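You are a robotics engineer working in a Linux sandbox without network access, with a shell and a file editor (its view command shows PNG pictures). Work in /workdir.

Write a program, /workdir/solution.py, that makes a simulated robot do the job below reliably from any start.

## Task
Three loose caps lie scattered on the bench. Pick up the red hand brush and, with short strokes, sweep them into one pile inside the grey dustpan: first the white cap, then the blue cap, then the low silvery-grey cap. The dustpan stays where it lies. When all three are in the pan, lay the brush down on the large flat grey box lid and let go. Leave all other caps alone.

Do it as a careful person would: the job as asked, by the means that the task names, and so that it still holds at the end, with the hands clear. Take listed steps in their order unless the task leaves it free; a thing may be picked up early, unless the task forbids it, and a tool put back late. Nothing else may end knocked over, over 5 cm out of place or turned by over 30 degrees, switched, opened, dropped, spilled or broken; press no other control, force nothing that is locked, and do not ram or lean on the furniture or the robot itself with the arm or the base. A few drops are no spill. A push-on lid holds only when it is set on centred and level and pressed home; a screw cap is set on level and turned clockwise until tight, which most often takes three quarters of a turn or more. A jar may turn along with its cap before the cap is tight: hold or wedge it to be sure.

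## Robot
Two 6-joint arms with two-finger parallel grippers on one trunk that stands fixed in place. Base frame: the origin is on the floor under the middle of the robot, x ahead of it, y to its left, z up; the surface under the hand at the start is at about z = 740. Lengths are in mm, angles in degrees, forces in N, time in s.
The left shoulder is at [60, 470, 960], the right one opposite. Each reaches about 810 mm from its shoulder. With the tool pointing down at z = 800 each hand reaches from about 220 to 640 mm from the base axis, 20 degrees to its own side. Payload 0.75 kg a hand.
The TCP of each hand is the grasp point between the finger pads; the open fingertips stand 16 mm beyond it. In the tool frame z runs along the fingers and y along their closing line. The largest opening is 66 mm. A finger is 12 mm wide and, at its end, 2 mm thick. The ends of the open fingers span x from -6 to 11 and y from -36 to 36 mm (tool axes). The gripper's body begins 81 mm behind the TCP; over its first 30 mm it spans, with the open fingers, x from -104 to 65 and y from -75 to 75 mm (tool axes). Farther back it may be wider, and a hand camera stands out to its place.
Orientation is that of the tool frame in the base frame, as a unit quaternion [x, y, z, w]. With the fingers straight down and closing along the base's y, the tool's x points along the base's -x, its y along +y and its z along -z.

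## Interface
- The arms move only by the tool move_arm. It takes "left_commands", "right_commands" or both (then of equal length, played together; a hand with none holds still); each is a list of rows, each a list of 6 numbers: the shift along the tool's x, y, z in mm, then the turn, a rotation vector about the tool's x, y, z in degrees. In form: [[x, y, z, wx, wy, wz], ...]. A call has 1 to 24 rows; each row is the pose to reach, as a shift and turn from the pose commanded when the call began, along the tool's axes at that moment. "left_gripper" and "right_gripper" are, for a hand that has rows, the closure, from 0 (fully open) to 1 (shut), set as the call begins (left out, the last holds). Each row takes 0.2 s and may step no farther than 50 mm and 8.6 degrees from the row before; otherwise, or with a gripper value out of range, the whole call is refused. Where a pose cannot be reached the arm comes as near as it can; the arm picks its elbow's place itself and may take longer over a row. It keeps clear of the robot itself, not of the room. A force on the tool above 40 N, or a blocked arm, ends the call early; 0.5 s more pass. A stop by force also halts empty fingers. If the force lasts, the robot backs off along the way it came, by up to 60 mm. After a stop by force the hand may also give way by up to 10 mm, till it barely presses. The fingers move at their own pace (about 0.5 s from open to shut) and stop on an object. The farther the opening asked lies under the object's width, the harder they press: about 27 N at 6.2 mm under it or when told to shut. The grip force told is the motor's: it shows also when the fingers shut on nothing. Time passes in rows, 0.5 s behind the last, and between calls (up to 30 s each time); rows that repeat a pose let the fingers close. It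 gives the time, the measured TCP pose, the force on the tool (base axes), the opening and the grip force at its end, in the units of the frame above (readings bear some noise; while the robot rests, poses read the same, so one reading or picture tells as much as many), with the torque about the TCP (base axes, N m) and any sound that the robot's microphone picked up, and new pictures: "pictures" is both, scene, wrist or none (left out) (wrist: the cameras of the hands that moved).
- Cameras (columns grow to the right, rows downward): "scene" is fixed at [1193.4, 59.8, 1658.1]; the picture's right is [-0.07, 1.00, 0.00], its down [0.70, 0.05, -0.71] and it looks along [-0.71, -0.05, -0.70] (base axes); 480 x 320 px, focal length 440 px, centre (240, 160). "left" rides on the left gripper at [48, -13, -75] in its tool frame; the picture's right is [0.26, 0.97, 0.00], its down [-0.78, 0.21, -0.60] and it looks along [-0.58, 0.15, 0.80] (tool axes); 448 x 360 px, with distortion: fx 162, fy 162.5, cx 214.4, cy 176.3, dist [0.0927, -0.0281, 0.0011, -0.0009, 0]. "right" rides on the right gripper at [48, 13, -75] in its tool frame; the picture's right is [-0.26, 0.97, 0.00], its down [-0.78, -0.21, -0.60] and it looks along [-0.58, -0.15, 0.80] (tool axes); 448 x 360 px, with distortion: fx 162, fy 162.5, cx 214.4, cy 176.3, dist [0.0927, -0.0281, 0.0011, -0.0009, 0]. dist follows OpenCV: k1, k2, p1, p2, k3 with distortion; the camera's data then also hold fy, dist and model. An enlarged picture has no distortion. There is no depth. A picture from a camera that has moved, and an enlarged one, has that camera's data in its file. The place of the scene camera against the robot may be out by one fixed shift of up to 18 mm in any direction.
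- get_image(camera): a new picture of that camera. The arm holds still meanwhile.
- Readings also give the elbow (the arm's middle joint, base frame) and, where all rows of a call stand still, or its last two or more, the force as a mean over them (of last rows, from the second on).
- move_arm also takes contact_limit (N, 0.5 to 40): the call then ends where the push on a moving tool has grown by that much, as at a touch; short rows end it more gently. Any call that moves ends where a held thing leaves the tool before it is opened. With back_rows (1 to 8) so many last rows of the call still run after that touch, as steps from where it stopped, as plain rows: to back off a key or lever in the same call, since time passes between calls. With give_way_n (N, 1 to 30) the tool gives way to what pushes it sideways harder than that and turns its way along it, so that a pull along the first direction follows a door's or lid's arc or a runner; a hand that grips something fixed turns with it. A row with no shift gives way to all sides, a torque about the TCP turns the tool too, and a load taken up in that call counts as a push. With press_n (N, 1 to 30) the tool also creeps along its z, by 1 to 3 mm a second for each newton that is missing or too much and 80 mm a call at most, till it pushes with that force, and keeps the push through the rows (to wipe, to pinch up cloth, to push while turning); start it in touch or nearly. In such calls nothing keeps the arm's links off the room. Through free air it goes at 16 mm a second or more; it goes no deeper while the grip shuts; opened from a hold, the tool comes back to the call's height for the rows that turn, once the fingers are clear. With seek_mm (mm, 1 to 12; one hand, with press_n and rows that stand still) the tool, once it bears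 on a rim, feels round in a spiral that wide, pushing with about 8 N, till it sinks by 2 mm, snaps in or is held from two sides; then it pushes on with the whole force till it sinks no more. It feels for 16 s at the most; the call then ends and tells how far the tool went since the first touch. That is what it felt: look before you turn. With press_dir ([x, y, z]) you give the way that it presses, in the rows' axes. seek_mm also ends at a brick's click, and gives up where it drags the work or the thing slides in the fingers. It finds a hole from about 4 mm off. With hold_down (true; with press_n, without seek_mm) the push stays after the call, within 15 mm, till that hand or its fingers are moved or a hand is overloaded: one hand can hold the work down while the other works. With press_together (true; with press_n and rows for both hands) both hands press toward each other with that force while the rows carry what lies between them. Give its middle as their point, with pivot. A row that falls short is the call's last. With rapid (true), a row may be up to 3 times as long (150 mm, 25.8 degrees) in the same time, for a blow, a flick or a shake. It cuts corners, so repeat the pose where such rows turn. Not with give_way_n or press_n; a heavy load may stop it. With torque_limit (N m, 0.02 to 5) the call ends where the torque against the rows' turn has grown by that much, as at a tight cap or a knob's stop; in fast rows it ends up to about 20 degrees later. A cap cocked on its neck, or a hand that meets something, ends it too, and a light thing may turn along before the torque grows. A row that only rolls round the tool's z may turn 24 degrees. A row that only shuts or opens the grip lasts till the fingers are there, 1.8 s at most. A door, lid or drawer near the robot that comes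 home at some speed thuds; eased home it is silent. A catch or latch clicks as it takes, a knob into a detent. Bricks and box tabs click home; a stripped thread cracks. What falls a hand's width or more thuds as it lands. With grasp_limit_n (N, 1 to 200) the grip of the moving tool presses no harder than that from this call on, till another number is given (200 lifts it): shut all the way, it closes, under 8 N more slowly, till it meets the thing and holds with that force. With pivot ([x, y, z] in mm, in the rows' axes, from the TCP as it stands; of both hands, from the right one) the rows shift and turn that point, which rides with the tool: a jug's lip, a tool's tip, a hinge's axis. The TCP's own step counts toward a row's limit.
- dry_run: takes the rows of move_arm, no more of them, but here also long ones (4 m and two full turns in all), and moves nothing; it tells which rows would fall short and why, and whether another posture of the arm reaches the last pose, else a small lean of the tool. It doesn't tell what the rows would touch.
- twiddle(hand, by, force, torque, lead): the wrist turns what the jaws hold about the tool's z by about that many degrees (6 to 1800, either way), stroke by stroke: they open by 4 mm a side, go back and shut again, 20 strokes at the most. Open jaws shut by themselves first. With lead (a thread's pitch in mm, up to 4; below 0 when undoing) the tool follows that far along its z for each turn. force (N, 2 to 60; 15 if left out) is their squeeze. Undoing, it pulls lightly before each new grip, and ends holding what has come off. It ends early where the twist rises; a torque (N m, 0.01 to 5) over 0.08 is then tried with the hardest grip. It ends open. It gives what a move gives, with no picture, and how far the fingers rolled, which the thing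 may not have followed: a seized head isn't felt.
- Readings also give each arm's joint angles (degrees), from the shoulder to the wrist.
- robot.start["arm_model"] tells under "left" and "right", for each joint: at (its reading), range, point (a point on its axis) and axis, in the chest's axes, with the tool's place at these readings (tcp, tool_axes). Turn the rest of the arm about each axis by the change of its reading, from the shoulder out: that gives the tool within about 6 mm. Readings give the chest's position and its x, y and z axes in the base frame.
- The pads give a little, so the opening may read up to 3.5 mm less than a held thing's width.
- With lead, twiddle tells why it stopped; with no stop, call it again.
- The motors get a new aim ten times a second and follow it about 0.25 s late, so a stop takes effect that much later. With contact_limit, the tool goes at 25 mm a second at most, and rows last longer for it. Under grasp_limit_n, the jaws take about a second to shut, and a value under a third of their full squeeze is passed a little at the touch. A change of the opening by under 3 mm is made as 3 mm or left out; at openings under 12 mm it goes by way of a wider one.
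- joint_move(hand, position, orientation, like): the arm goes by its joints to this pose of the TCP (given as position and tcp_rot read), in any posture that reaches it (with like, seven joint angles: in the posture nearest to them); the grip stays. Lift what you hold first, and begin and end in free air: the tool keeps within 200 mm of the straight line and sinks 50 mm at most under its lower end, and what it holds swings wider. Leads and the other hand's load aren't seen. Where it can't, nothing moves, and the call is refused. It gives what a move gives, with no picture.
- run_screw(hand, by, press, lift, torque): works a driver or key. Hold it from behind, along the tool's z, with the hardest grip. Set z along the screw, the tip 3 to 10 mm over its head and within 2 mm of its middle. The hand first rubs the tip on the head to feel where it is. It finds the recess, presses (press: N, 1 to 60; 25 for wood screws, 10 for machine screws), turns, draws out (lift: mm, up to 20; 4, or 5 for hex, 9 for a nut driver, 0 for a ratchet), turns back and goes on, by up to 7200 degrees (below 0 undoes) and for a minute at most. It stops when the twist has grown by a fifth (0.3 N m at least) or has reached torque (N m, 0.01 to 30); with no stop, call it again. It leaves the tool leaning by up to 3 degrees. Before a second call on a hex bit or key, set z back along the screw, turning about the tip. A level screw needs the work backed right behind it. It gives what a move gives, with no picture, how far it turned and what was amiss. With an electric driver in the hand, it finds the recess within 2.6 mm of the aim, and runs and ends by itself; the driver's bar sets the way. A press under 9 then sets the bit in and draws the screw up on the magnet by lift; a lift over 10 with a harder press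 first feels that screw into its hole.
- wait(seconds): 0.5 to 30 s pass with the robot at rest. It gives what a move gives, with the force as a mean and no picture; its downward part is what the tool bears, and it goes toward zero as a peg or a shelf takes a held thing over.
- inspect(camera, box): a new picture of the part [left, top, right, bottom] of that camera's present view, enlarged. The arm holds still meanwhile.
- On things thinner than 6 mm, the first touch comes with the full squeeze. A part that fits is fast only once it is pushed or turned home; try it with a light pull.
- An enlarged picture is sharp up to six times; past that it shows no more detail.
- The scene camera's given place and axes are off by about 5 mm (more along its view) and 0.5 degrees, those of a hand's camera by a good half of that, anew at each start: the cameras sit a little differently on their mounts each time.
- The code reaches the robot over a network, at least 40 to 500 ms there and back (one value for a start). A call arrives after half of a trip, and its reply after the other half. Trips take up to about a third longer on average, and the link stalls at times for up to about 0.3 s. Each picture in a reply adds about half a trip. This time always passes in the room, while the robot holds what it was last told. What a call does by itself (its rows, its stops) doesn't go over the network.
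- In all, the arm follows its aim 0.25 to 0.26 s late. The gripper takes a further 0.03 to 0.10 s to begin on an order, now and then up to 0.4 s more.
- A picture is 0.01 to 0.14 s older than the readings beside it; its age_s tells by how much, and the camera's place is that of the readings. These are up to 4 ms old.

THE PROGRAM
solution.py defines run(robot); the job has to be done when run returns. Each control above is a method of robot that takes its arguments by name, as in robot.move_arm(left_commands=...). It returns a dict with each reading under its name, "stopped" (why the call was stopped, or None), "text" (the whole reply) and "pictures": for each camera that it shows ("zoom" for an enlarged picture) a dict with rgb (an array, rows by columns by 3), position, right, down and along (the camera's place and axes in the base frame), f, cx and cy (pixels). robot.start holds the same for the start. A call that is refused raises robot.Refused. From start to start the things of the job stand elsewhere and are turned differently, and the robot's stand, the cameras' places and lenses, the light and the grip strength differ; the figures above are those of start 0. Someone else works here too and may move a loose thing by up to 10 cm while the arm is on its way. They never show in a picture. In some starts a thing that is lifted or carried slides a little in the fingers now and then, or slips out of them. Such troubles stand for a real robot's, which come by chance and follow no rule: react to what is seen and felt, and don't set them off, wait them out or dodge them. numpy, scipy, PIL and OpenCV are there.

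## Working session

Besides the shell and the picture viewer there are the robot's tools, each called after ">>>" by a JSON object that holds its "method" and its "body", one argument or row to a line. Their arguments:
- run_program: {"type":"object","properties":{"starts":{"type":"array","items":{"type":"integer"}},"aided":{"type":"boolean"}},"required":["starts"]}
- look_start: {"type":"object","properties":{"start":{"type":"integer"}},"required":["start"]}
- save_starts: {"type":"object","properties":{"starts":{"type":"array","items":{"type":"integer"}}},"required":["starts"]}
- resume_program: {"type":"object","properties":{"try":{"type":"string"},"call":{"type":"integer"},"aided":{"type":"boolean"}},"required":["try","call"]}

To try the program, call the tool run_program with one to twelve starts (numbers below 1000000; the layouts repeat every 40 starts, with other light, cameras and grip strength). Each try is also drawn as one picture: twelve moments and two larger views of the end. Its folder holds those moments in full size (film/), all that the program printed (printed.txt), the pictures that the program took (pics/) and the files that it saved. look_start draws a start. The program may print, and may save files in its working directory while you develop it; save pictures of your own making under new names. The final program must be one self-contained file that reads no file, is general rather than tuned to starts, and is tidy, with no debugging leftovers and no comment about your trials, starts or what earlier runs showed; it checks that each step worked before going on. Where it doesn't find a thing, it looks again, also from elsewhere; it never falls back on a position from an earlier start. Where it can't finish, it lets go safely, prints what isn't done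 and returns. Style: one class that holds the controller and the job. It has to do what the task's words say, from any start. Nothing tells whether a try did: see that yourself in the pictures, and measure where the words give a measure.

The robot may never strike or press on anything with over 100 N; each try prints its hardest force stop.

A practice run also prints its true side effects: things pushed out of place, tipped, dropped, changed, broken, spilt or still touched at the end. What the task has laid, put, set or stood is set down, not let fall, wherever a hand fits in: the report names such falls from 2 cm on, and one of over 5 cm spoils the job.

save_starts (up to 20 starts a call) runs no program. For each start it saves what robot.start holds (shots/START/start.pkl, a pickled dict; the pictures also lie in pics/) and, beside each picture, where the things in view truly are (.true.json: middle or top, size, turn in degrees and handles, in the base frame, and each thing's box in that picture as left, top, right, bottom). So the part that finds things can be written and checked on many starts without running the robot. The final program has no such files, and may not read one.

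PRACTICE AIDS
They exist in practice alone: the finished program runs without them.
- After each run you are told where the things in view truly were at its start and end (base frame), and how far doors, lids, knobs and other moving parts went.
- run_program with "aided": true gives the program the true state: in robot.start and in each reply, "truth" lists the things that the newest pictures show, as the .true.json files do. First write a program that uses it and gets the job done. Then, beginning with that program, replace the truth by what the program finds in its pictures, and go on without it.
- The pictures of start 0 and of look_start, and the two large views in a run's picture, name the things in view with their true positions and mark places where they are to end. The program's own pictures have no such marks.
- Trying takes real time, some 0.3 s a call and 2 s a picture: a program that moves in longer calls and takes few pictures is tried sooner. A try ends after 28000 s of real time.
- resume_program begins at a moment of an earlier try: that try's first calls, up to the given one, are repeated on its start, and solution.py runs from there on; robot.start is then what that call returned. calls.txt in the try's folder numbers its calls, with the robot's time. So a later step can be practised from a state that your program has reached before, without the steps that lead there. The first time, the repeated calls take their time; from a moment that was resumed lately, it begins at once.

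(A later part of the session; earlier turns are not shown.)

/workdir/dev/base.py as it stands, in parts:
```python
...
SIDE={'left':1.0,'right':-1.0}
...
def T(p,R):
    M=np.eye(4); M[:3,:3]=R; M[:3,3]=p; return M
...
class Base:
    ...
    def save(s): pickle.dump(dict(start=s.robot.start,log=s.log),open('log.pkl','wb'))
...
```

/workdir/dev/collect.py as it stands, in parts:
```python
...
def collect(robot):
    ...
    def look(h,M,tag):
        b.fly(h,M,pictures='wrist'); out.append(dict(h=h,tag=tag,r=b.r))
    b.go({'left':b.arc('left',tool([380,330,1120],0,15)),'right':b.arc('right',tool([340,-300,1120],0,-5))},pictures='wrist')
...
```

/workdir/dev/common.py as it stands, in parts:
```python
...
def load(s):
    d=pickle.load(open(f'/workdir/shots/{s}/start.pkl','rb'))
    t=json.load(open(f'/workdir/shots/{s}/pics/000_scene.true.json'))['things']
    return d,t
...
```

>>> {"method": "run_program", "body": {
  "starts": [41,42,45,47,48,53,64,66,72,77],
  "aided": true
}}

```text
start 41: the program ran to its end; ended at 67 s after 23 calls; force stops 0; side effects: none; picture: runs/027_start41/film.png
truly, at the start (base frame, mm): hand brush middle [344.0, -335.0, 779.0], turned 6.0 degrees; ribbed cap middle [593.0, -17.0, 753.0], turned -41.0 degrees; dustpan middle [631.0, 334.0, 772.0], turned 136.0 degrees; ribbed cap middle [430.0, -25.0, 753.0], turned 61.0 degrees; short-shot cap middle [343.0, 98.0, 748.0], turned 144.0 degrees; packing box lid middle [640.0, -290.0, 749.0], turned -90.0 degrees; left bench drawer middle [383.0, 150.0, 616.0], slid to 0.0 (shut 0.0, open 360.0)
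truly, at the end (base frame, mm): hand brush middle [344.0, -335.0, 779.0], turned 6.0 degrees; ribbed cap middle [593.0, -17.0, 753.0], turned -41.0 degrees; dustpan middle [631.0, 334.0, 772.0], turned 136.0 degrees; ribbed cap middle [430.0, -25.0, 753.0], turned 61.0 degrees; short-shot cap middle [343.0, 98.0, 748.0], turned 144.0 degrees; packing box lid middle [640.0, -290.0, 749.0], turned -90.0 degrees; marker pen middle [540.0, -650.0, 749.0], turned -70.0 degrees
truly, parts that move: left bench drawer slides from 0 (shut) to 360 (open) mm: 0 at the start, 0 to 0 on the way, 0 at the end

start 42: the program ran to its end; ended at 54 s after 21 calls; force stops 0; side effects: none; picture: runs/027_start42/film.png
truly, at the start (base frame, mm): hand brush middle [279.0, -293.0, 779.0], turned 63.0 degrees; ribbed cap middle [568.0, -47.0, 753.0], turned 175.0 degrees; dustpan middle [626.0, 219.0, 772.0], turned 151.0 degrees; ribbed cap middle [390.0, -55.0, 753.0], turned -3.0 degrees; short-shot cap middle [231.0, 39.0, 748.0], turned -165.0 degrees; packing box lid middle [555.0, -273.0, 749.0], turned -88.0 degrees; left bench drawer middle [333.0, 100.0, 616.0], slid to 0.0 (shut 0.0, open 360.0)
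truly, at the end (base frame, mm): hand brush middle [279.0, -293.0, 779.0], turned 63.0 degrees; ribbed cap middle [568.0, -47.0, 753.0], turned 175.0 degrees; dustpan middle [626.0, 219.0, 772.0], turned 151.0 degrees; ribbed cap middle [390.0, -55.0, 753.0], turned -3.0 degrees; short-shot cap middle [231.0, 39.0, 748.0], turned -165.0 degrees; packing box lid middle [555.0, -273.0, 749.0], turned -88.0 degrees; marker pen middle [490.0, -700.0, 749.0], turned -70.0 degrees
truly, parts that move: left bench drawer slides from 0 (shut) to 360 (open) mm: 0 at the start, 0 to 0 on the way, 0 at the end; mould cleaner spray button slides from 0 (shut) to 3 (open) mm: -0 at the start, -0 to -0 on the way, -0 at the end

start 45: the program ran to its end; ended at 56 s after 22 calls; force stops 0; side effects: none; picture: runs/027_start45/film.png
truly, at the start (base frame, mm): hand brush middle [254.0, -257.0, 779.0], turned -87.0 degrees; ribbed cap middle [623.0, -106.0, 753.0], turned 93.0 degrees; dustpan middle [584.0, 315.0, 772.0], turned -33.0 degrees; ribbed cap middle [411.0, 12.0, 753.0], turned 108.0 degrees; short-shot cap middle [247.0, 86.0, 748.0], turned 105.0 degrees; packing box lid middle [480.0, -322.0, 749.0], turned 162.0 degrees; left bench drawer middle [333.0, 150.0, 616.0], slid to 0.0 (shut 0.0, open 360.0)
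truly, at the end (base frame, mm): hand brush middle [254.0, -257.0, 779.0], turned -87.0 degrees; ribbed cap middle [623.0, -106.0, 753.0], turned 93.0 degrees; dustpan middle [584.0, 315.0, 772.0], turned -33.0 degrees; ribbed cap middle [411.0, 12.0, 753.0], turned 108.0 degrees; short-shot cap middle [247.0, 86.0, 748.0], turned 105.0 degrees; packing box lid middle [480.0, -322.0, 749.0], turned 162.0 degrees; marker pen middle [490.0, -650.0, 749.0], turned -70.0 degrees; sponge middle [590.0, -640.0, 756.0]
truly, parts that move: left bench drawer slides from 0 (shut) to 360 (open) mm: 0 at the start, 0 to 0 on the way, 0 at the end; mould cleaner spray button slides from 0 (shut) to 3 (open) mm: -0 at the start, -0 to -0 on the way, -0 at the end

start 47: the program ran to its end; ended at 72 s after 24 calls; force stops 0; side effects: none; picture: runs/027_start47/film.png
truly, at the start (base frame, mm): hand brush middle [361.0, -276.0, 779.0], turned 88.0 degrees; ribbed cap middle [588.0, -30.0, 753.0], turned 134.0 degrees; dustpan middle [506.0, 302.0, 772.0], turned 2.0 degrees; ribbed cap middle [434.0, 5.0, 753.0], turned 8.0 degrees; short-shot cap middle [346.0, 107.0, 748.0], turned 101.0 degrees; packing box lid middle [603.0, -290.0, 749.0], turned 92.0 degrees
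truly, at the end (base frame, mm): hand brush middle [361.0, -276.0, 779.0], turned 88.0 degrees; ribbed cap middle [588.0, -30.0, 753.0], turned 134.0 degrees; dustpan middle [506.0, 302.0, 772.0], turned 2.0 degrees; ribbed cap middle [434.0, 5.0, 753.0], turned 8.0 degrees; short-shot cap middle [346.0, 107.0, 748.0], turned 101.0 degrees; packing box lid middle [603.0, -290.0, 749.0], turned 92.0 degrees; marker pen middle [540.0, -650.0, 749.0], turned -70.0 degrees

start 48: the program ran to its end; ended at 60 s after 21 calls; force stops 0; side effects: none; picture: runs/027_start48/film.png
truly, at the start (base frame, mm): hand brush middle [288.0, -254.0, 779.0], turned -80.0 degrees; ribbed cap middle [618.0, 60.0, 753.0], turned -141.0 degrees; dustpan middle [520.0, 330.0, 772.0], turned -120.0 degrees; ribbed cap middle [354.0, 56.0, 753.0], turned -39.0 degrees; short-shot cap middle [249.0, 148.0, 748.0], turned -145.0 degrees; packing box lid middle [537.0, -287.0, 749.0], turned -89.0 degrees
truly, at the end (base frame, mm): hand brush middle [288.0, -254.0, 779.0], turned -80.0 degrees; ribbed cap middle [618.0, 60.0, 753.0], turned -141.0 degrees; dustpan middle [520.0, 330.0, 772.0], turned -120.0 degrees; ribbed cap middle [354.0, 56.0, 753.0], turned -39.0 degrees; short-shot cap middle [249.0, 148.0, 748.0], turned -145.0 degrees; packing box lid middle [537.0, -287.0, 749.0], turned -89.0 degrees; marker pen middle [440.0, -600.0, 749.0], turned -70.0 degrees; sponge middle [540.0, -590.0, 756.0]
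truly, parts that move: mould cleaner spray button slides from 0 (shut) to 3 (open) mm: -0 at the start, -0 to -0 on the way, -0 at the end; mould release spray button slides from 0 (shut) to 3 (open) mm: -0 at the start, -0 to -0 on the way, -0 at the end; power off button slides from 0 (shut) to 3 (open) mm: -0 at the start, -0 to -0 on the way, -0 at the end; emergency stop button slides from 0 (shut) to 6 (open) mm: 0 at the start, 0 to 0 on the way, 0 at the end; power on button slides from 0 (shut) to 3 (open) mm: -0 at the start, -0 to -0 on the way, -0 at the end; cycle start key slides from 0 (shut) to 2 (open) mm: -0 at the start, -0 to -0 on the way, -0 at the end; cycle stop key slides from 0 (shut) to 2 (open) mm: -0 at the start, -0 to -0 on the way, -0 at the end

start 53: the program ran to its end; ended at 53 s after 21 calls; force stops 0; side effects: none; picture: runs/027_start53/film.png
truly, at the start (base frame, mm): hand brush middle [305.0, -335.0, 779.0], turned 44.0 degrees; ribbed cap middle [558.0, -62.0, 753.0], turned 141.0 degrees; dustpan middle [657.0, 264.0, 772.0], turned 101.0 degrees; ribbed cap middle [381.0, 7.0, 753.0], turned -102.0 degrees; short-shot cap middle [278.0, 104.0, 748.0], turned -67.0 degrees; packing box lid middle [565.0, -340.0, 749.0], turned -90.0 degrees
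truly, at the end (base frame, mm): hand brush middle [305.0, -335.0, 779.0], turned 44.0 degrees; ribbed cap middle [558.0, -62.0, 753.0], turned 141.0 degrees; dustpan middle [657.0, 264.0, 772.0], turned 101.0 degrees; ribbed cap middle [381.0, 7.0, 753.0], turned -102.0 degrees; short-shot cap middle [278.0, 104.0, 748.0], turned -67.0 degrees; packing box lid middle [565.0, -340.0, 749.0], turned -90.0 degrees; marker pen middle [490.0, -650.0, 749.0], turned -70.0 degrees; sponge middle [590.0, -640.0, 756.0]
truly, parts that move: mould cleaner spray button slides from 0 (shut) to 3 (open) mm: -0 at the start, -0 to -0 on the way, -0 at the end

start 64: the program ran to its end; ended at 67 s after 22 calls; force stops 0; side effects: none; picture: runs/027_start64/film.png
truly, at the start (base frame, mm): hand brush middle [319.0, -437.0, 779.0], turned 44.0 degrees; ribbed cap middle [661.0, -135.0, 753.0], turned -69.0 degrees; dustpan middle [678.0, 148.0, 772.0], turned 114.0 degrees; ribbed cap middle [432.0, -140.0, 753.0], turned 133.0 degrees; short-shot cap middle [323.0, -49.0, 748.0], turned 171.0 degrees; packing box lid middle [610.0, -477.0, 749.0], turned 85.0 degrees; left bench drawer middle [383.0, 0.0, 616.0], slid to 0.0 (shut 0.0, open 360.0)
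truly, at the end (base frame, mm): hand brush middle [319.0, -437.0, 779.0], turned 44.0 degrees; ribbed cap middle [661.0, -135.0, 753.0], turned -69.0 degrees; dustpan middle [678.0, 148.0, 772.0], turned 114.0 degrees; ribbed cap middle [432.0, -140.0, 753.0], turned 133.0 degrees; short-shot cap middle [323.0, -49.0, 748.0], turned 171.0 degrees; packing box lid middle [610.0, -477.0, 749.0], turned 85.0 degrees
truly, parts that move: left bench drawer slides from 0 (shut) to 360 (open) mm: 0 at the start, 0 to 0 on the way, 0 at the end

start 66: the program ran to its end; ended at 57 s after 23 calls; force stops 0; side effects: none; picture: runs/027_start66/film.png
truly, at the start (base frame, mm): hand brush middle [322.0, -224.0, 779.0], turned -153.0 degrees; ribbed cap middle [600.0, 56.0, 753.0], turned 179.0 degrees; dustpan middle [664.0, 377.0, 772.0], turned 129.0 degrees; ribbed cap middle [409.0, 62.0, 753.0], turned 161.0 degrees; short-shot cap middle [256.0, 132.0, 748.0], turned 152.0 degrees; packing box lid middle [590.0, -240.0, 749.0], turned -90.0 degrees
truly, at the end (base frame, mm): hand brush middle [322.0, -224.0, 779.0], turned -153.0 degrees; ribbed cap middle [600.0, 56.0, 753.0], turned 179.0 degrees; dustpan middle [664.0, 377.0, 772.0], turned 129.0 degrees; ribbed cap middle [409.0, 62.0, 753.0], turned 161.0 degrees; short-shot cap middle [256.0, 132.0, 748.0], turned 152.0 degrees; packing box lid middle [590.0, -240.0, 749.0], turned -90.0 degrees; left bench drawer middle [333.0, 200.0, 616.0], slid to 0.0 (shut 0.0, open 360.0); marker pen middle [490.0, -600.0, 749.0], turned -70.0 degrees; sponge middle [590.0, -590.0, 756.0]
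truly, parts that move: mould cleaner spray button slides from 0 (shut) to 3 (open) mm: -0 at the start, -0 to -0 on the way, -0 at the end; mould release spray button slides from 0 (shut) to 3 (open) mm: -0 at the start, -0 to -0 on the way, -0 at the end; right bench drawer slides from 0 (shut) to 360 (open) mm: 0 at the start, 0 to 0 on the way, 0 at the end; left bench drawer slides from 0 (shut) to 360 (open) mm: 0 at the start, 0 to 0 on the way, 0 at the end

start 72: the program ran to its end; ended at 54 s after 21 calls; force stops 0; side effects: none; picture: runs/027_start72/film.png
truly, at the start (base frame, mm): hand brush middle [350.0, -178.0, 770.0], turned -116.0 degrees; ribbed cap middle [575.0, -25.0, 753.0], turned -38.0 degrees; dustpan middle [442.0, 395.0, 772.0], turned -16.0 degrees; ribbed cap middle [359.0, 72.0, 753.0], turned -126.0 degrees; short-shot cap middle [229.0, 154.0, 748.0], turned -159.0 degrees; packing box lid middle [540.0, -240.0, 749.0], turned -90.0 degrees
truly, at the end (base frame, mm): hand brush middle [350.0, -178.0, 770.0], turned -116.0 degrees; ribbed cap middle [575.0, -25.0, 753.0], turned -38.0 degrees; dustpan middle [442.0, 395.0, 772.0], turned -16.0 degrees; ribbed cap middle [359.0, 72.0, 753.0], turned -126.0 degrees; short-shot cap middle [229.0, 154.0, 748.0], turned -159.0 degrees; packing box lid middle [540.0, -240.0, 749.0], turned -90.0 degrees; marker pen middle [440.0, -600.0, 749.0], turned -70.0 degrees; sponge middle [540.0, -590.0, 756.0]
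truly, parts that move: mould cleaner spray button slides from 0 (shut) to 3 (open) mm: -0 at the start, -0 to -0 on the way, -0 at the end; power off button slides from 0 (shut) to 3 (open) mm: -0 at the start, -0 to -0 on the way, -0 at the end; emergency stop button slides from 0 (shut) to 6 (open) mm: 0 at the start, 0 to 0 on the way, 0 at the end; power on button slides from 0 (shut) to 3 (open) mm: -0 at the start, -0 to -0 on the way, -0 at the end; cycle start key slides from 0 (shut) to 2 (open) mm: -0 at the start, -0 to -0 on the way, -0 at the end; cycle stop key slides from 0 (shut) to 2 (open) mm: -0 at the start, -0 to -0 on the way, -0 at the end; alarm reset key slides from 0 (shut) to 2 (open) mm: -0 at the start, -0 to -0 on the way, -0 at the end; mould release spray button slides from 0 (shut) to 3 (open) mm: -0 at the start, -0 to -0 on the way, -0 at the end

start 77: the program ran to its end; ended at 65 s after 24 calls; force stops 0; side effects: none; picture: runs/027_start77/film.png
truly, at the start (base frame, mm): hand brush middle [289.0, -409.0, 779.0], turned 80.0 degrees; ribbed cap middle [619.0, -124.0, 753.0], turned -173.0 degrees; dustpan middle [526.0, 182.0, 772.0], turned 44.0 degrees; ribbed cap middle [402.0, -101.0, 753.0], turned -125.0 degrees; short-shot cap middle [263.0, -11.0, 748.0], turned -112.0 degrees; packing box lid middle [548.0, -408.0, 749.0], turned -90.0 degrees
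truly, at the end (base frame, mm): hand brush middle [289.0, -409.0, 779.0], turned 80.0 degrees; ribbed cap middle [619.0, -124.0, 753.0], turned -173.0 degrees; dustpan middle [526.0, 182.0, 772.0], turned 44.0 degrees; ribbed cap middle [402.0, -101.0, 753.0], turned -125.0 degrees; short-shot cap middle [263.0, -11.0, 748.0], turned -112.0 degrees; packing box lid middle [548.0, -408.0, 749.0], turned -90.0 degrees
truly, parts that move: mould cleaner spray button slides from 0 (shut) to 3 (open) mm: -0 at the start, -0 to -0 on the way, -0 at the end
```

```bash
cd /workdir; cat > dev/views.py <<'E'
import pickle, glob, numpy as np, cv2
from PIL import Image
STARTS=[41,42,45,47,48,53,64,66,72,77]
def views(n): return pickle.load(open(f'/workdir/runs/027_start{n}/views.pkl','rb'))
def sheet(ims,cols,name='z'):
    h=max(i.shape[0] for i in ims); w=max(i.shape[1] for i in ims); M=np.zeros((h*((len(ims)+cols-1)//cols),w*cols,3),np.uint8)
    for k,i in enumerate(ims): M[k//cols*h:k//cols*h+i.shape[0],k%cols*w:k%cols*w+i.shape[1]]=i if i.ndim==3 else i[...,None]
    Image.fromarray(M).save(f'/workdir/pics/{name}.png')
E
cd dev; python3 - <<'E'
from views import *
d=views(48); ims=[]
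for v in d['out']:
    im=v['r']['pictures'][v['h']]['rgb'][:250].copy(); cv2.putText(im,v['h'][0]+v['tag'],(5,240),0,0.6,(255,0,0),2); ims.append(im)
sheet(ims[:16],4)
E
```

```text
(no output)
```

View /workdir/pics/z.png

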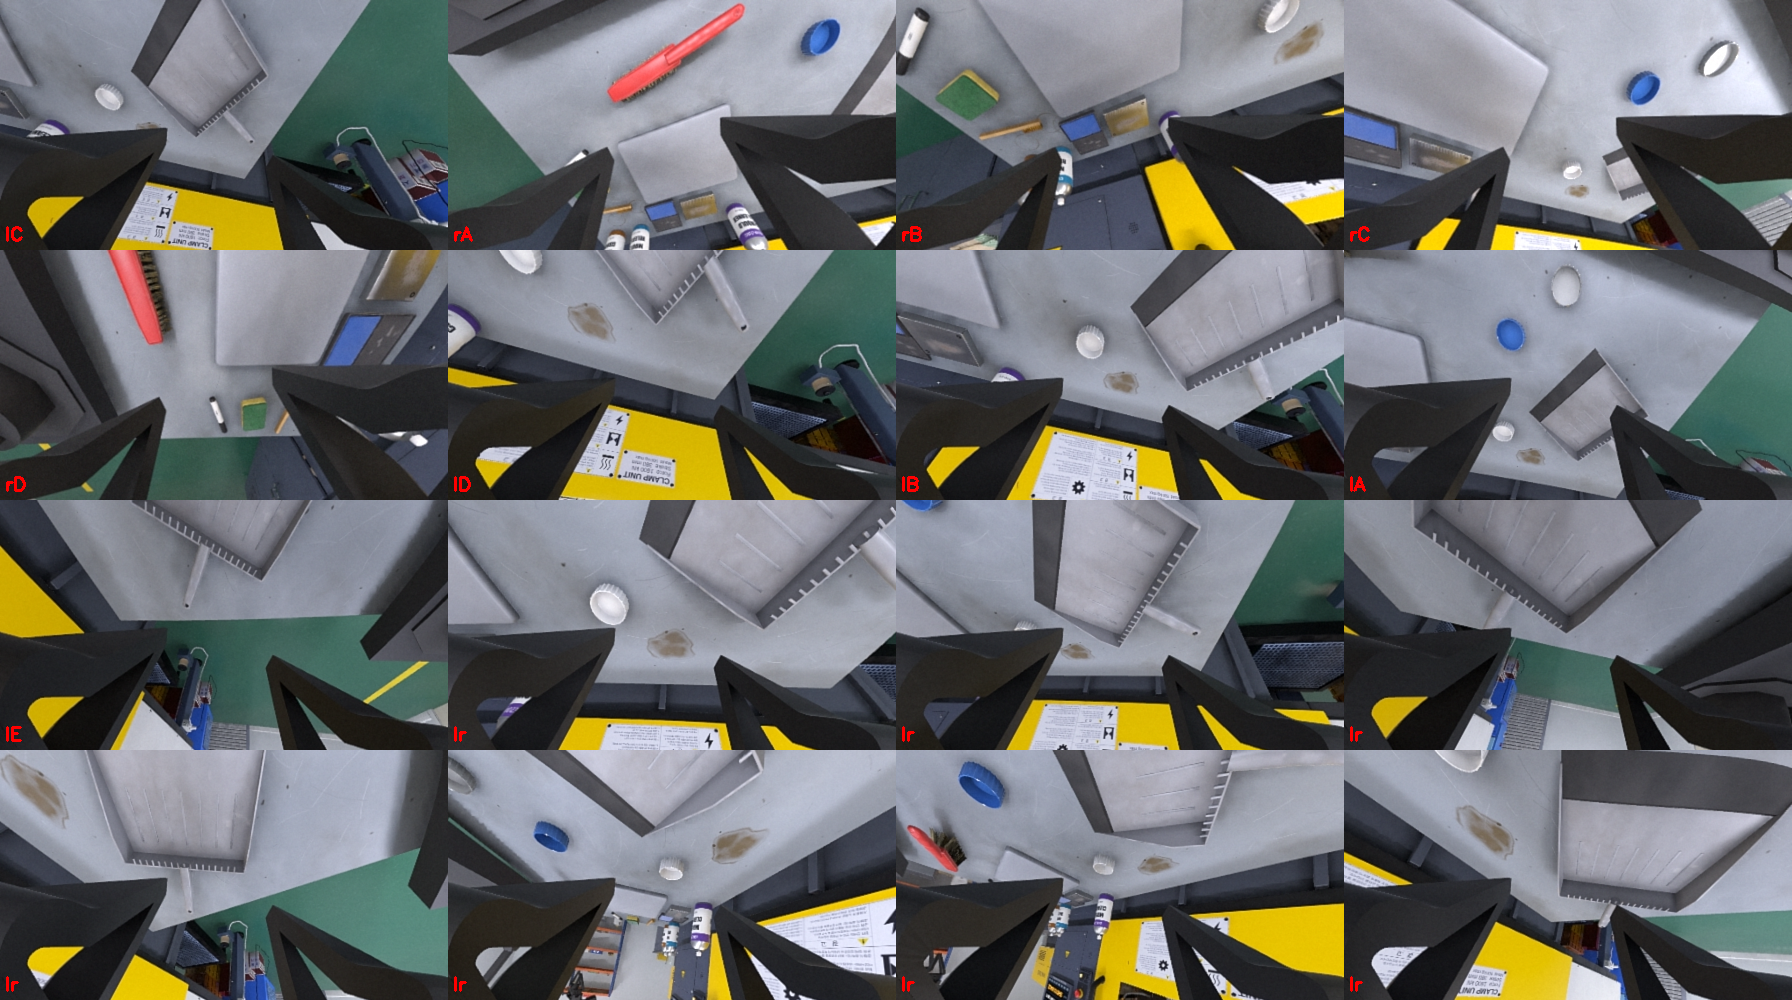

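```bash
cd /workdir/dev; cat > see.py <<'E'
import numpy as np, cv2
from types import SimpleNamespace as Record
from base import *
BENCH=740.; CAP_R=29.
def apply(M,P): return np.asarray(P,float)@M[:3,:3].T+M[:3,3]
def make_view(pic,hand,holding=False):
    pose=T(pic['position'],np.column_stack([pic['right'],pic['down'],pic['along']]))
    rgb=pic['rgb'].astype(np.float32)
    v=Record(hand=hand,holding=holding,read=pose,pose=pose,rgb=rgb,log=np.log(cv2.GaussianBlur(rgb,(0,0),0.7)+15),
             focal=np.array([pic['f'],pic.get('fy',pic['f'])]),centre=np.array([pic['cx'],pic['cy']])-0.5,dist=pic.get('dist'))
    return v
def project(v,P,pose=None):
    c=apply(np.linalg.inv(v.pose if pose is None else pose),P); z=np.maximum(c[...,2],1); x,y=c[...,0]/z,c[...,1]/z
    m=x*SIDE[v.hand]; r2=x*x+y*y
    free=(y<-0.38)|((m>-0.24)&(y<-0.21+0.38*np.maximum(m-0.4,0)))|((m>-0.3-0.4*(y+0.25))&(m<0.25)&(y<0.5))
    if v.holding: free=(y<-0.3)&(m<-0.22-0.3*(y+0.3))
    if v.dist is not None:
        k1,k2,p1,p2,k3=v.dist; r2=np.minimum(r2,3.2); g=1+r2*(k1+r2*(k2+r2*k3))
        x,y=x*g+2*p1*x*y+p2*(r2+2*x*x),y*g+p1*(r2+2*y*y)+2*p2*x*y
    uv=np.stack([x,y],-1)*v.focal+v.centre; h,w=v.rgb.shape[:2]
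    return uv,free&(c[...,2]>1)&(uv[...,0]>1)&(uv[...,0]<w-2)&(uv[...,1]>1)&(uv[...,1]<h-2)
def sample(image,uv):
    uv=uv.astype(np.float32); return cv2.remap(image,uv[...,0],uv[...,1],cv2.INTER_LINEAR,borderMode=cv2.BORDER_REPLICATE)
def grid(lo,hi,step):
    return np.stack(np.meshgrid(np.arange(lo[0],hi[0],step),np.arange(lo[1],hi[1],step),indexing='ij'),-1)
def lifted(xy,z): return np.concatenate([xy,np.full(np.shape(xy)[:-1]+(1,),float(z))],-1)
def plan_view(v,G,z):
    uv,ok=project(v,lifted(G,z)); return sample(v.log,uv),ok
def ring_score(v,G,z,step=2.,eps=0.012):
    im,ok=plan_view(v,G,z); im=cv2.GaussianBlur(im,(0,0),0.6)
    gx,gy=np.gradient(im,axis=0),np.gradient(im,axis=1)
    xx,yy,xy=(gx*gx).mean(-1),(gy*gy).mean(-1),(gx*gy).mean(-1); w=(ok/(xx+yy+eps**2)).astype(np.float32)
    K=grid((-36,-36),(37,37),step); r=np.linalg.norm(K,axis=-1); a=2*np.arctan2(K[...,1],K[...,0]); k=np.exp(-0.5*((r-28.5)/2)**2); k/=k.sum()
    f=lambda A,B:cv2.filter2D(A.astype(np.float32),-1,B,borderType=cv2.BORDER_CONSTANT)
    return f((xx-yy)*w,k*np.cos(a))+f(2*xy*w,k*np.sin(a)),f(ok,k)
def cap_score(v,G,height):
    a,seen=ring_score(v,G,BENCH+height); b,_=ring_score(v,G,BENCH+1)
    return (0.6*a+0.4*b),seen
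def peaks(S,G,least,apart=20):
    m=(S>=cv2.dilate(S,np.ones((apart+1,apart+1))))&(S>least); o=np.argsort(-S[m]); return list(zip(G[m][o],S[m][o]))
E
cat > t_cap.py <<'E'
from see import *; from views import *
import time
rows=[]; fp=[]
for n in STARTS:
    d=views(n); tr=d['start']['truth']; r=sorted([t for t in tr if t['name']=='ribbed cap'],key=lambda c:-c['centre'][0])+[t for t in tr if t['name']=='short-shot cap']
    for k,o in enumerate(d['out']):
        v=make_view(o['r']['pictures'][o['h']],o['h']); G=grid((160,-250),(800,600),2.)
        t=time.time(); S={h:cap_score(v,G,h) for h in(26,17)}; t=time.time()-t
        for i,c in enumerate(r):
            c=np.array(c['centre']); s,seen=S[17 if i==2 else 26]; m=np.linalg.norm(G-c[:2],axis=-1)<60
            if seen[m].min()>0.5 :
                j=np.argmax(s*m); p=G.reshape(-1,2)[j]; rows.append((n,k,i,s.ravel()[j],*(p-c[:2]),np.linalg.norm(v.pose[:3,3]-c)))
        s=np.maximum(S[26][0],S[17][0]); m=np.min([np.linalg.norm(G-np.array(c['centre'][:2]),axis=-1) for c in r],0)>90
        j=np.argmax(s*m); fp.append((s.ravel()[j],n,k,*G.reshape(-1,2)[j]))
rows=np.array(rows); np.set_printoptions(precision=2,suppress=True,linewidth=200); print(t)
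for i in range(3):
    a=rows[rows[:,2]==i]; print(i,len(a),np.percentile(a[:,3],[0,5,25,50,100]),'err',np.percentile(np.hypot(a[:,4],a[:,5]),[50,90,100]),a[:,4:6].mean(0)); print(a[np.argsort(a[:,3])[:3]])
print(np.array(sorted(fp)[::-1][:6]))
E
python3 t_cap.py
```

```text
0.2439577579498291
0 56 [0.26 0.34 0.54 0.66 0.78] err [18.49 44.12 57.28] [4.21 1.86]
[[ 42.    12.     0.     0.26  16.    -3.   601.34]
 [ 77.    15.     0.     0.27  23.   -52.   582.39]
 [ 53.    18.     0.     0.33  30.    -4.   615.9 ]]
1 32 [0.3  0.59 0.67 0.77 0.89] err [28.29 59.09 59.67] [-1.03 -8.78]
[[ 45.    15.     1.     0.3  -41.   -36.   597.43]
 [ 77.    16.     1.     0.58  22.   -55.   656.52]
 [ 64.    14.     1.     0.6  -14.   -58.   714.63]]
2 18 [0.47 0.5  0.6  0.67 0.76] err [22.91 43.3  56.04] [-1.78  3.67]
[[ 45.    16.     2.     0.47  15.    54.   523.45]
 [ 77.    16.     2.     0.5   11.   -41.   619.08]
 [ 77.    20.     2.     0.59   5.   -45.   591.66]]
[[   0.58   45.     15.    390.    106.  ]
 [   0.56   77.      7.    208.    396.  ]
 [   0.56   42.     12.    764.   -168.  ]
 [   0.55   77.     20.    410.   -192.  ]
 [   0.53   64.      8.    376.    400.  ]
 [   0.52   72.     14.    754.    -98.  ]]
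```

```bash
cd /workdir/dev; python3 - <<'E'
from views import *
ims=[]
for n,k in((48,0),(48,15),(48,10),(48,6)):
    v=views(n)['out'][k]; im=v['r']['pictures'][v['h']]['rgb']; t=[t for t in v['r']['truth'] if t['name']=='dustpan'][0]; print(t)
    x0=max(0,min(448-300,t['box'][0]-10)); ims.append(cv2.resize(im[:170,x0:x0+300],None,fx=2.7,fy=2.7,interpolation=cv2.INTER_CUBIC))
sheet(ims,2)
E
```

```text
{'name': 'dustpan', 'centre': [520.0, 330.0, 772.0], 'size': [343.0, 245.0, 64.0], 'yaw': -120.0, 'tilt': 0, 'foot_top_z': [740.0, 804.0], 'handles': [[580.0, 432.0, 789.0]]}Traceback (most recent call last):
  File "<stdin>", line 5, in <module>
KeyError: 'box'
```

View /workdir/pics/z.png

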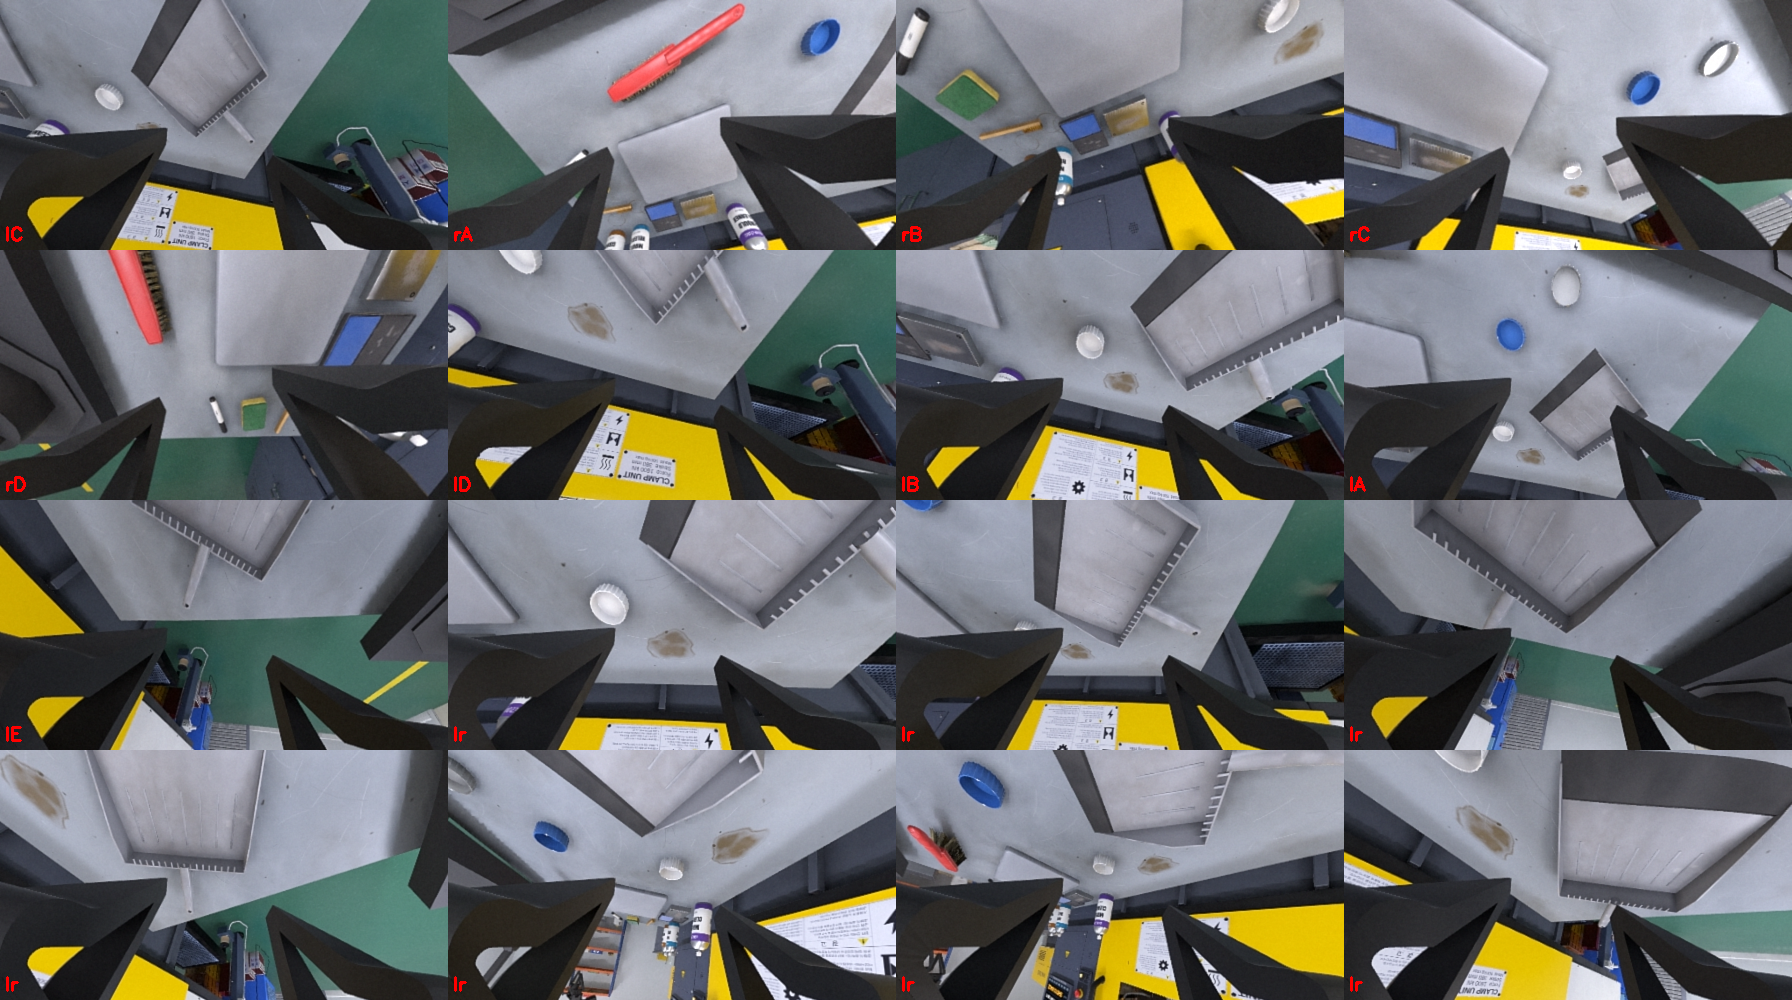

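```bash
cd /workdir/dev; python3 - <<'E'
from views import *
ims=[]
for n,k,x0 in((48,0,70),(48,15,148),(48,10,80),(48,12,40)):
    v=views(n)['out'][k]; im=v['r']['pictures'][v['h']]['rgb']
    ims.append(cv2.resize(im[:170,x0:x0+300],None,fx=2.5,fy=2.5,interpolation=cv2.INTER_CUBIC))
sheet(ims,2); print('ok')
E
```

```text
ok
```

View /workdir/pics/z.png

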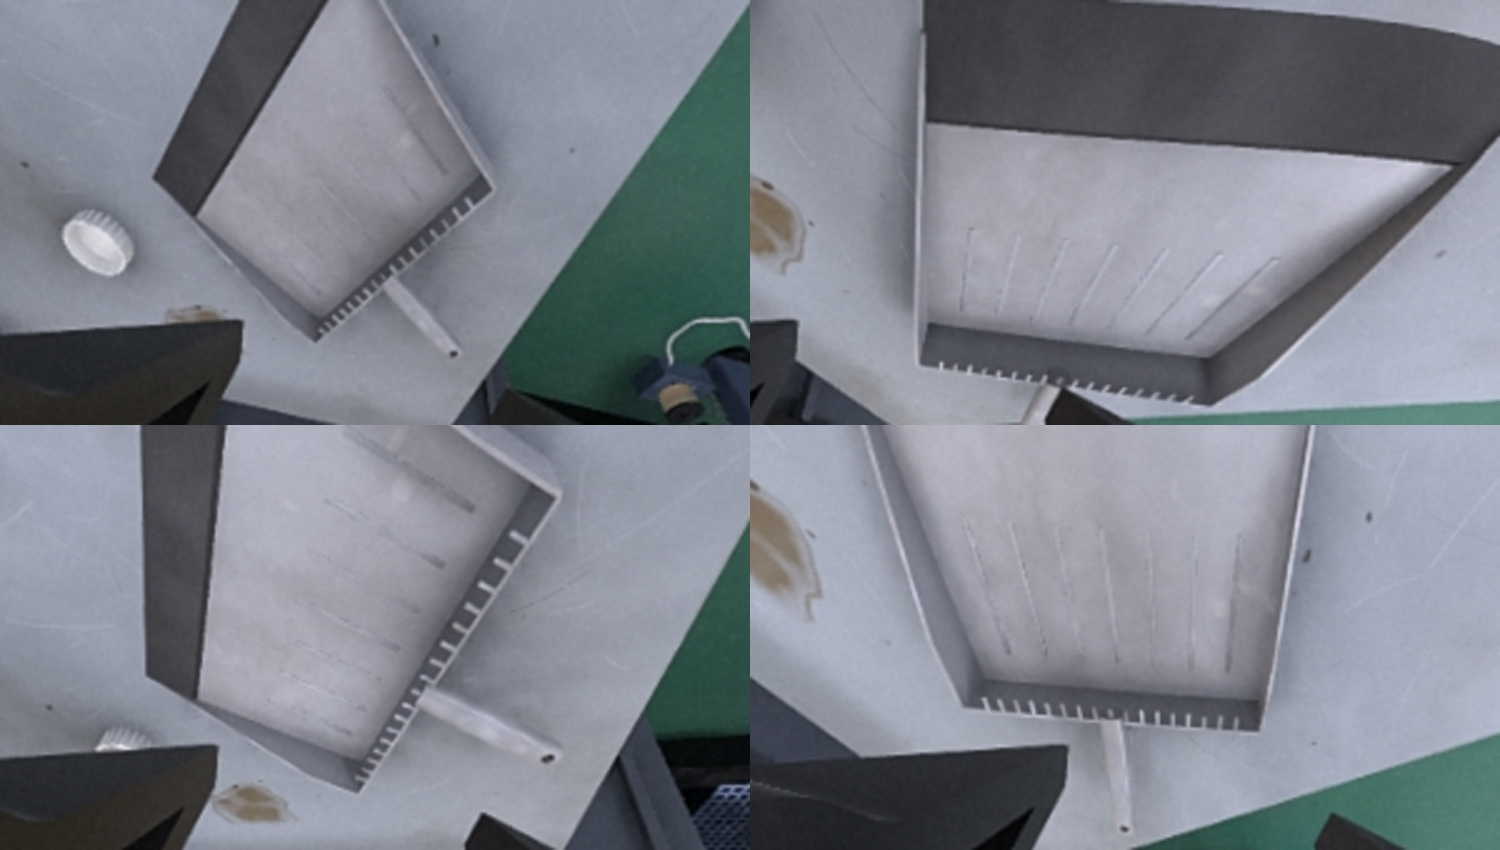

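```bash
cd /workdir/dev; python3 - <<'E'
from see import *; from views import *
from scipy.optimize import least_squares
np.set_printoptions(precision=1,suppress=True,linewidth=200)
D=views(48)['out']
obs=[(0,70,0,0,dict(Fm=(153,178),Sm=(197,217),Tm=(317,342),Tp=(496,190),Bm=(320,319),H=(453,353),W=(96,248))),
(15,148,750,0,dict(Sm=(927,123),Sp=(1458,165),Tm=(918,364),Tp=(1213,406),Bm=(929,323),Bp=(1209,358),Kp=(1262,380))),
(10,80,0,425,dict(Fm=(147,675),Sm=(198,700),Tm=(358,793),Tp=(560,490),Bm=(356,761),Km=(318,778),H=(547,758))),
(12,40,750,425,dict(Tm=(962,707),Tp=(1261,731),Bm=(981,679),Bp=(1260,700),Km=(926,632),H=(1124,829)))]
P=T([434.25,181.5,740],rz(np.radians(60)))
def pts(x):
    o=dict(F=(0,x[0],0.5),S=(x[1],x[2],x[3]),T=(x[4],x[5],x[6]),B=(x[7],x[8],x[9]),K=(x[10],x[11],x[12])); r={}
    for k,p in o.items(): r[k+'p']=apply(P,p); r[k+'m']=apply(P,np.array(p)*[1,-1,1])
    r['H']=apply(P,(x[13],0,x[14])); r['W']=np.array([618,60,766.]); return r
x0=np.array([122,45,120,7,236,120,64,232,118,4,160,122,64,333,58.])
def f(x):
    p=pts(x); res=[(x[:15]-x0)/np.array([2,20,20,3,20,20,1,20,20,2,50,10,20,3,10])]
    for i,(k,ox,sx,sy,o) in enumerate(obs):
        v=make_view(D[k]['r']['pictures']['left'],'left'); e=x[15+6*i:21+6*i]
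        pose=T(v.pose[:3,3]+e[:3],Rot.from_rotvec(np.radians(e[3:])).as_matrix()@v.pose[:3,:3]); res.append(e/[8,8,8,4,4,4])
        for n,(a,b) in o.items(): res.append((project(v,p[n],pose)[0]-[(a-sx)/2.5+ox-0.5,(b-sy)/2.5-0.5])/0.6)
    return np.concatenate(res)
r=least_squares(f,np.r_[x0,np.zeros(24)]); print(r.x[:15]); print(r.x[15:].reshape(4,6)); print(r.fun)
E
```

```text
[123.7  47.3 121.6   9.6 215.9 121.   60.2 216.5 121.   12.8 166.7 122.7  57.1 328.2  74.4]
[[-10.7 -12.5   6.1   0.1  -3.   -0.3]
 [ -2.7 -13.9   1.4   0.4  -2.6  -0.9]
 [ -4.5  -9.3   9.8   0.4  -2.2   0.1]
 [  5.   -1.   13.6  -1.6  -1.5   0.4]]
[ 0.9  0.1  0.1  0.9 -1.   0.  -3.8 -0.8  0.2  4.4  0.1  0.1 -0.3 -1.6  1.6 -1.3 -1.6  0.8  0.  -0.8 -0.1 -0.6 -0.5 -0.4  0.4 -0.4  1.7 -0.8 -0.6  1.   0.7  0.6 -0.1  0.8 -1.1 -0.3 -1.7  0.2  0.1
 -0.7 -0.2 -0.4 -0.8 -0.4  0.6  0.9  2.  -0.7  1.6 -0.4 -1.1  1.2 -0.7  0.2 -1.3 -0.6 -1.2  1.2  0.1 -0.6  0.  -0.5 -0.5 -0.  -0.6  0.7  1.2 -0.5  0.6  3.8  0.2 -3.7  0.1  0.8 -1.2  0.6 -0.1  1.7
 -0.4 -0.4  0.1 -2.1 -1.1  0.5 -0.1  1.2 -1.6  0.6 -0.5  0.7  2.6 -1.3  0.6]
```

```bash
cd /workdir/dev; python3 - <<'E'
from see import *; from views import *
from scipy.optimize import least_squares
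np.set_printoptions(precision=1,suppress=True,linewidth=200)
D=views(48)['out']
obs=[(0,70,0,0,dict(Fm=(153,178),Sm=(197,217),Tm=(317,342),Tp=(496,190),Bm=(320,319),H=(453,353),W=(96,248))),
(15,148,750,0,dict(Sm=(927,123),Sp=(1458,165),Tm=(918,364),Tp=(1213,406),Bm=(929,323),Bp=(1209,358),Kp=(1262,380))),
(10,80,0,425,dict(Fm=(147,675),Sm=(198,700),Tm=(358,793),Tp=(560,490),Bm=(356,761),Km=(318,778),H=(547,758))),
(12,40,750,425,dict(Tm=(962,707),Tp=(1261,731),Bm=(981,679),Bp=(1260,700),Km=(926,632),H=(1124,829)))]
P=T([434.25,181.5,740],rz(np.radians(60)))
def pts(x):
    o=dict(F=(0,x[0],0.5),S=(x[1],x[2],x[3]),T=(x[4],x[5],x[6]),B=(x[7],x[8],x[9]),K=(x[10],x[11],x[12])); r={}
    for k,p in o.items(): r[k+'p']=apply(P,p); r[k+'m']=apply(P,np.array(p)*[1,-1,1])
    r['H']=apply(P,(x[13],0,x[14])); r['W']=np.array([618,60,766.]); return r
x0=np.array([121,45,120,5,220,122,52,220,120,3,160,122,52,333,62.])
def f(x):
    p=pts(x); res=[(x[:15]-x0)/np.array([2,20,20,3,20,1,10,20,20,1,50,10,20,3,2])]
    for i,(k,ox,sx,sy,o) in enumerate(obs):
        v=make_view(D[k]['r']['pictures']['left'],'left'); e=x[15+6*i:21+6*i]
        pose=T(v.pose[:3,3]+e[:3],Rot.from_rotvec(np.radians(e[3:])).as_matrix()@v.pose[:3,:3]); res.append(e/[12,12,12,4,4,4])
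        for n,(a,b) in o.items(): res.append((project(v,p[n],pose)[0]-[(a-sx)/2.5+ox-0.5,(b-sy)/2.5-0.5])/0.6)
    return np.concatenate(res)
r=least_squares(f,np.r_[x0,np.zeros(24)],loss='soft_l1'); print(r.x[:15]); print(r.x[15:].reshape(4,6)); print(r.fun)
E
```

```text
[121.1  46.2 121.    4.9 218.4 122.3  45.3 215.5 120.5   3.2 163.4 119.4  51.5 330.6  60.9]
[[-8.7 -7.9  3.1 -0.8 -2.4  0.2]
 [ 0.9 -7.8  0.9 -1.2 -1.5 -0.9]
 [-0.5 -2.1  5.7 -1.  -1.1  0.3]
 [ 5.8 -1.   4.8 -1.7 -1.1  0.4]]
[ 0.1  0.1  0.  -0.  -0.1  0.3 -0.7 -0.2  0.   0.2  0.1 -0.3 -0.  -0.8 -0.6 -0.7 -0.7  0.3 -0.2 -0.6  0.1  0.2 -0.2 -0.3  0.1  0.1  0.5 -0.3 -0.2  0.6  0.2 -0.   0.  -0.  -0.2  0.1 -0.6  0.1 -0.3
 -0.4 -0.2 -0.2 -0.4 -0.2  0.4  0.3  0.4 -0.4 -0.4 -0.3  0.1  1.   0.2  0.3 -0.2 -0.  -0.2  0.5 -0.2 -0.3  0.1 -0.3  0.2 -0.2 -0.4  1.1  0.1 -0.1  0.2  3.2  0.6 -6.  -0.5  0.1 -0.2  0.5 -0.1  0.4
 -0.4 -0.3  0.1 -0.7 -0.4  0.6 -0.1  0.9 -1.1 -0.3 -0.5  0.2  2.5 -1.   0.7]
```

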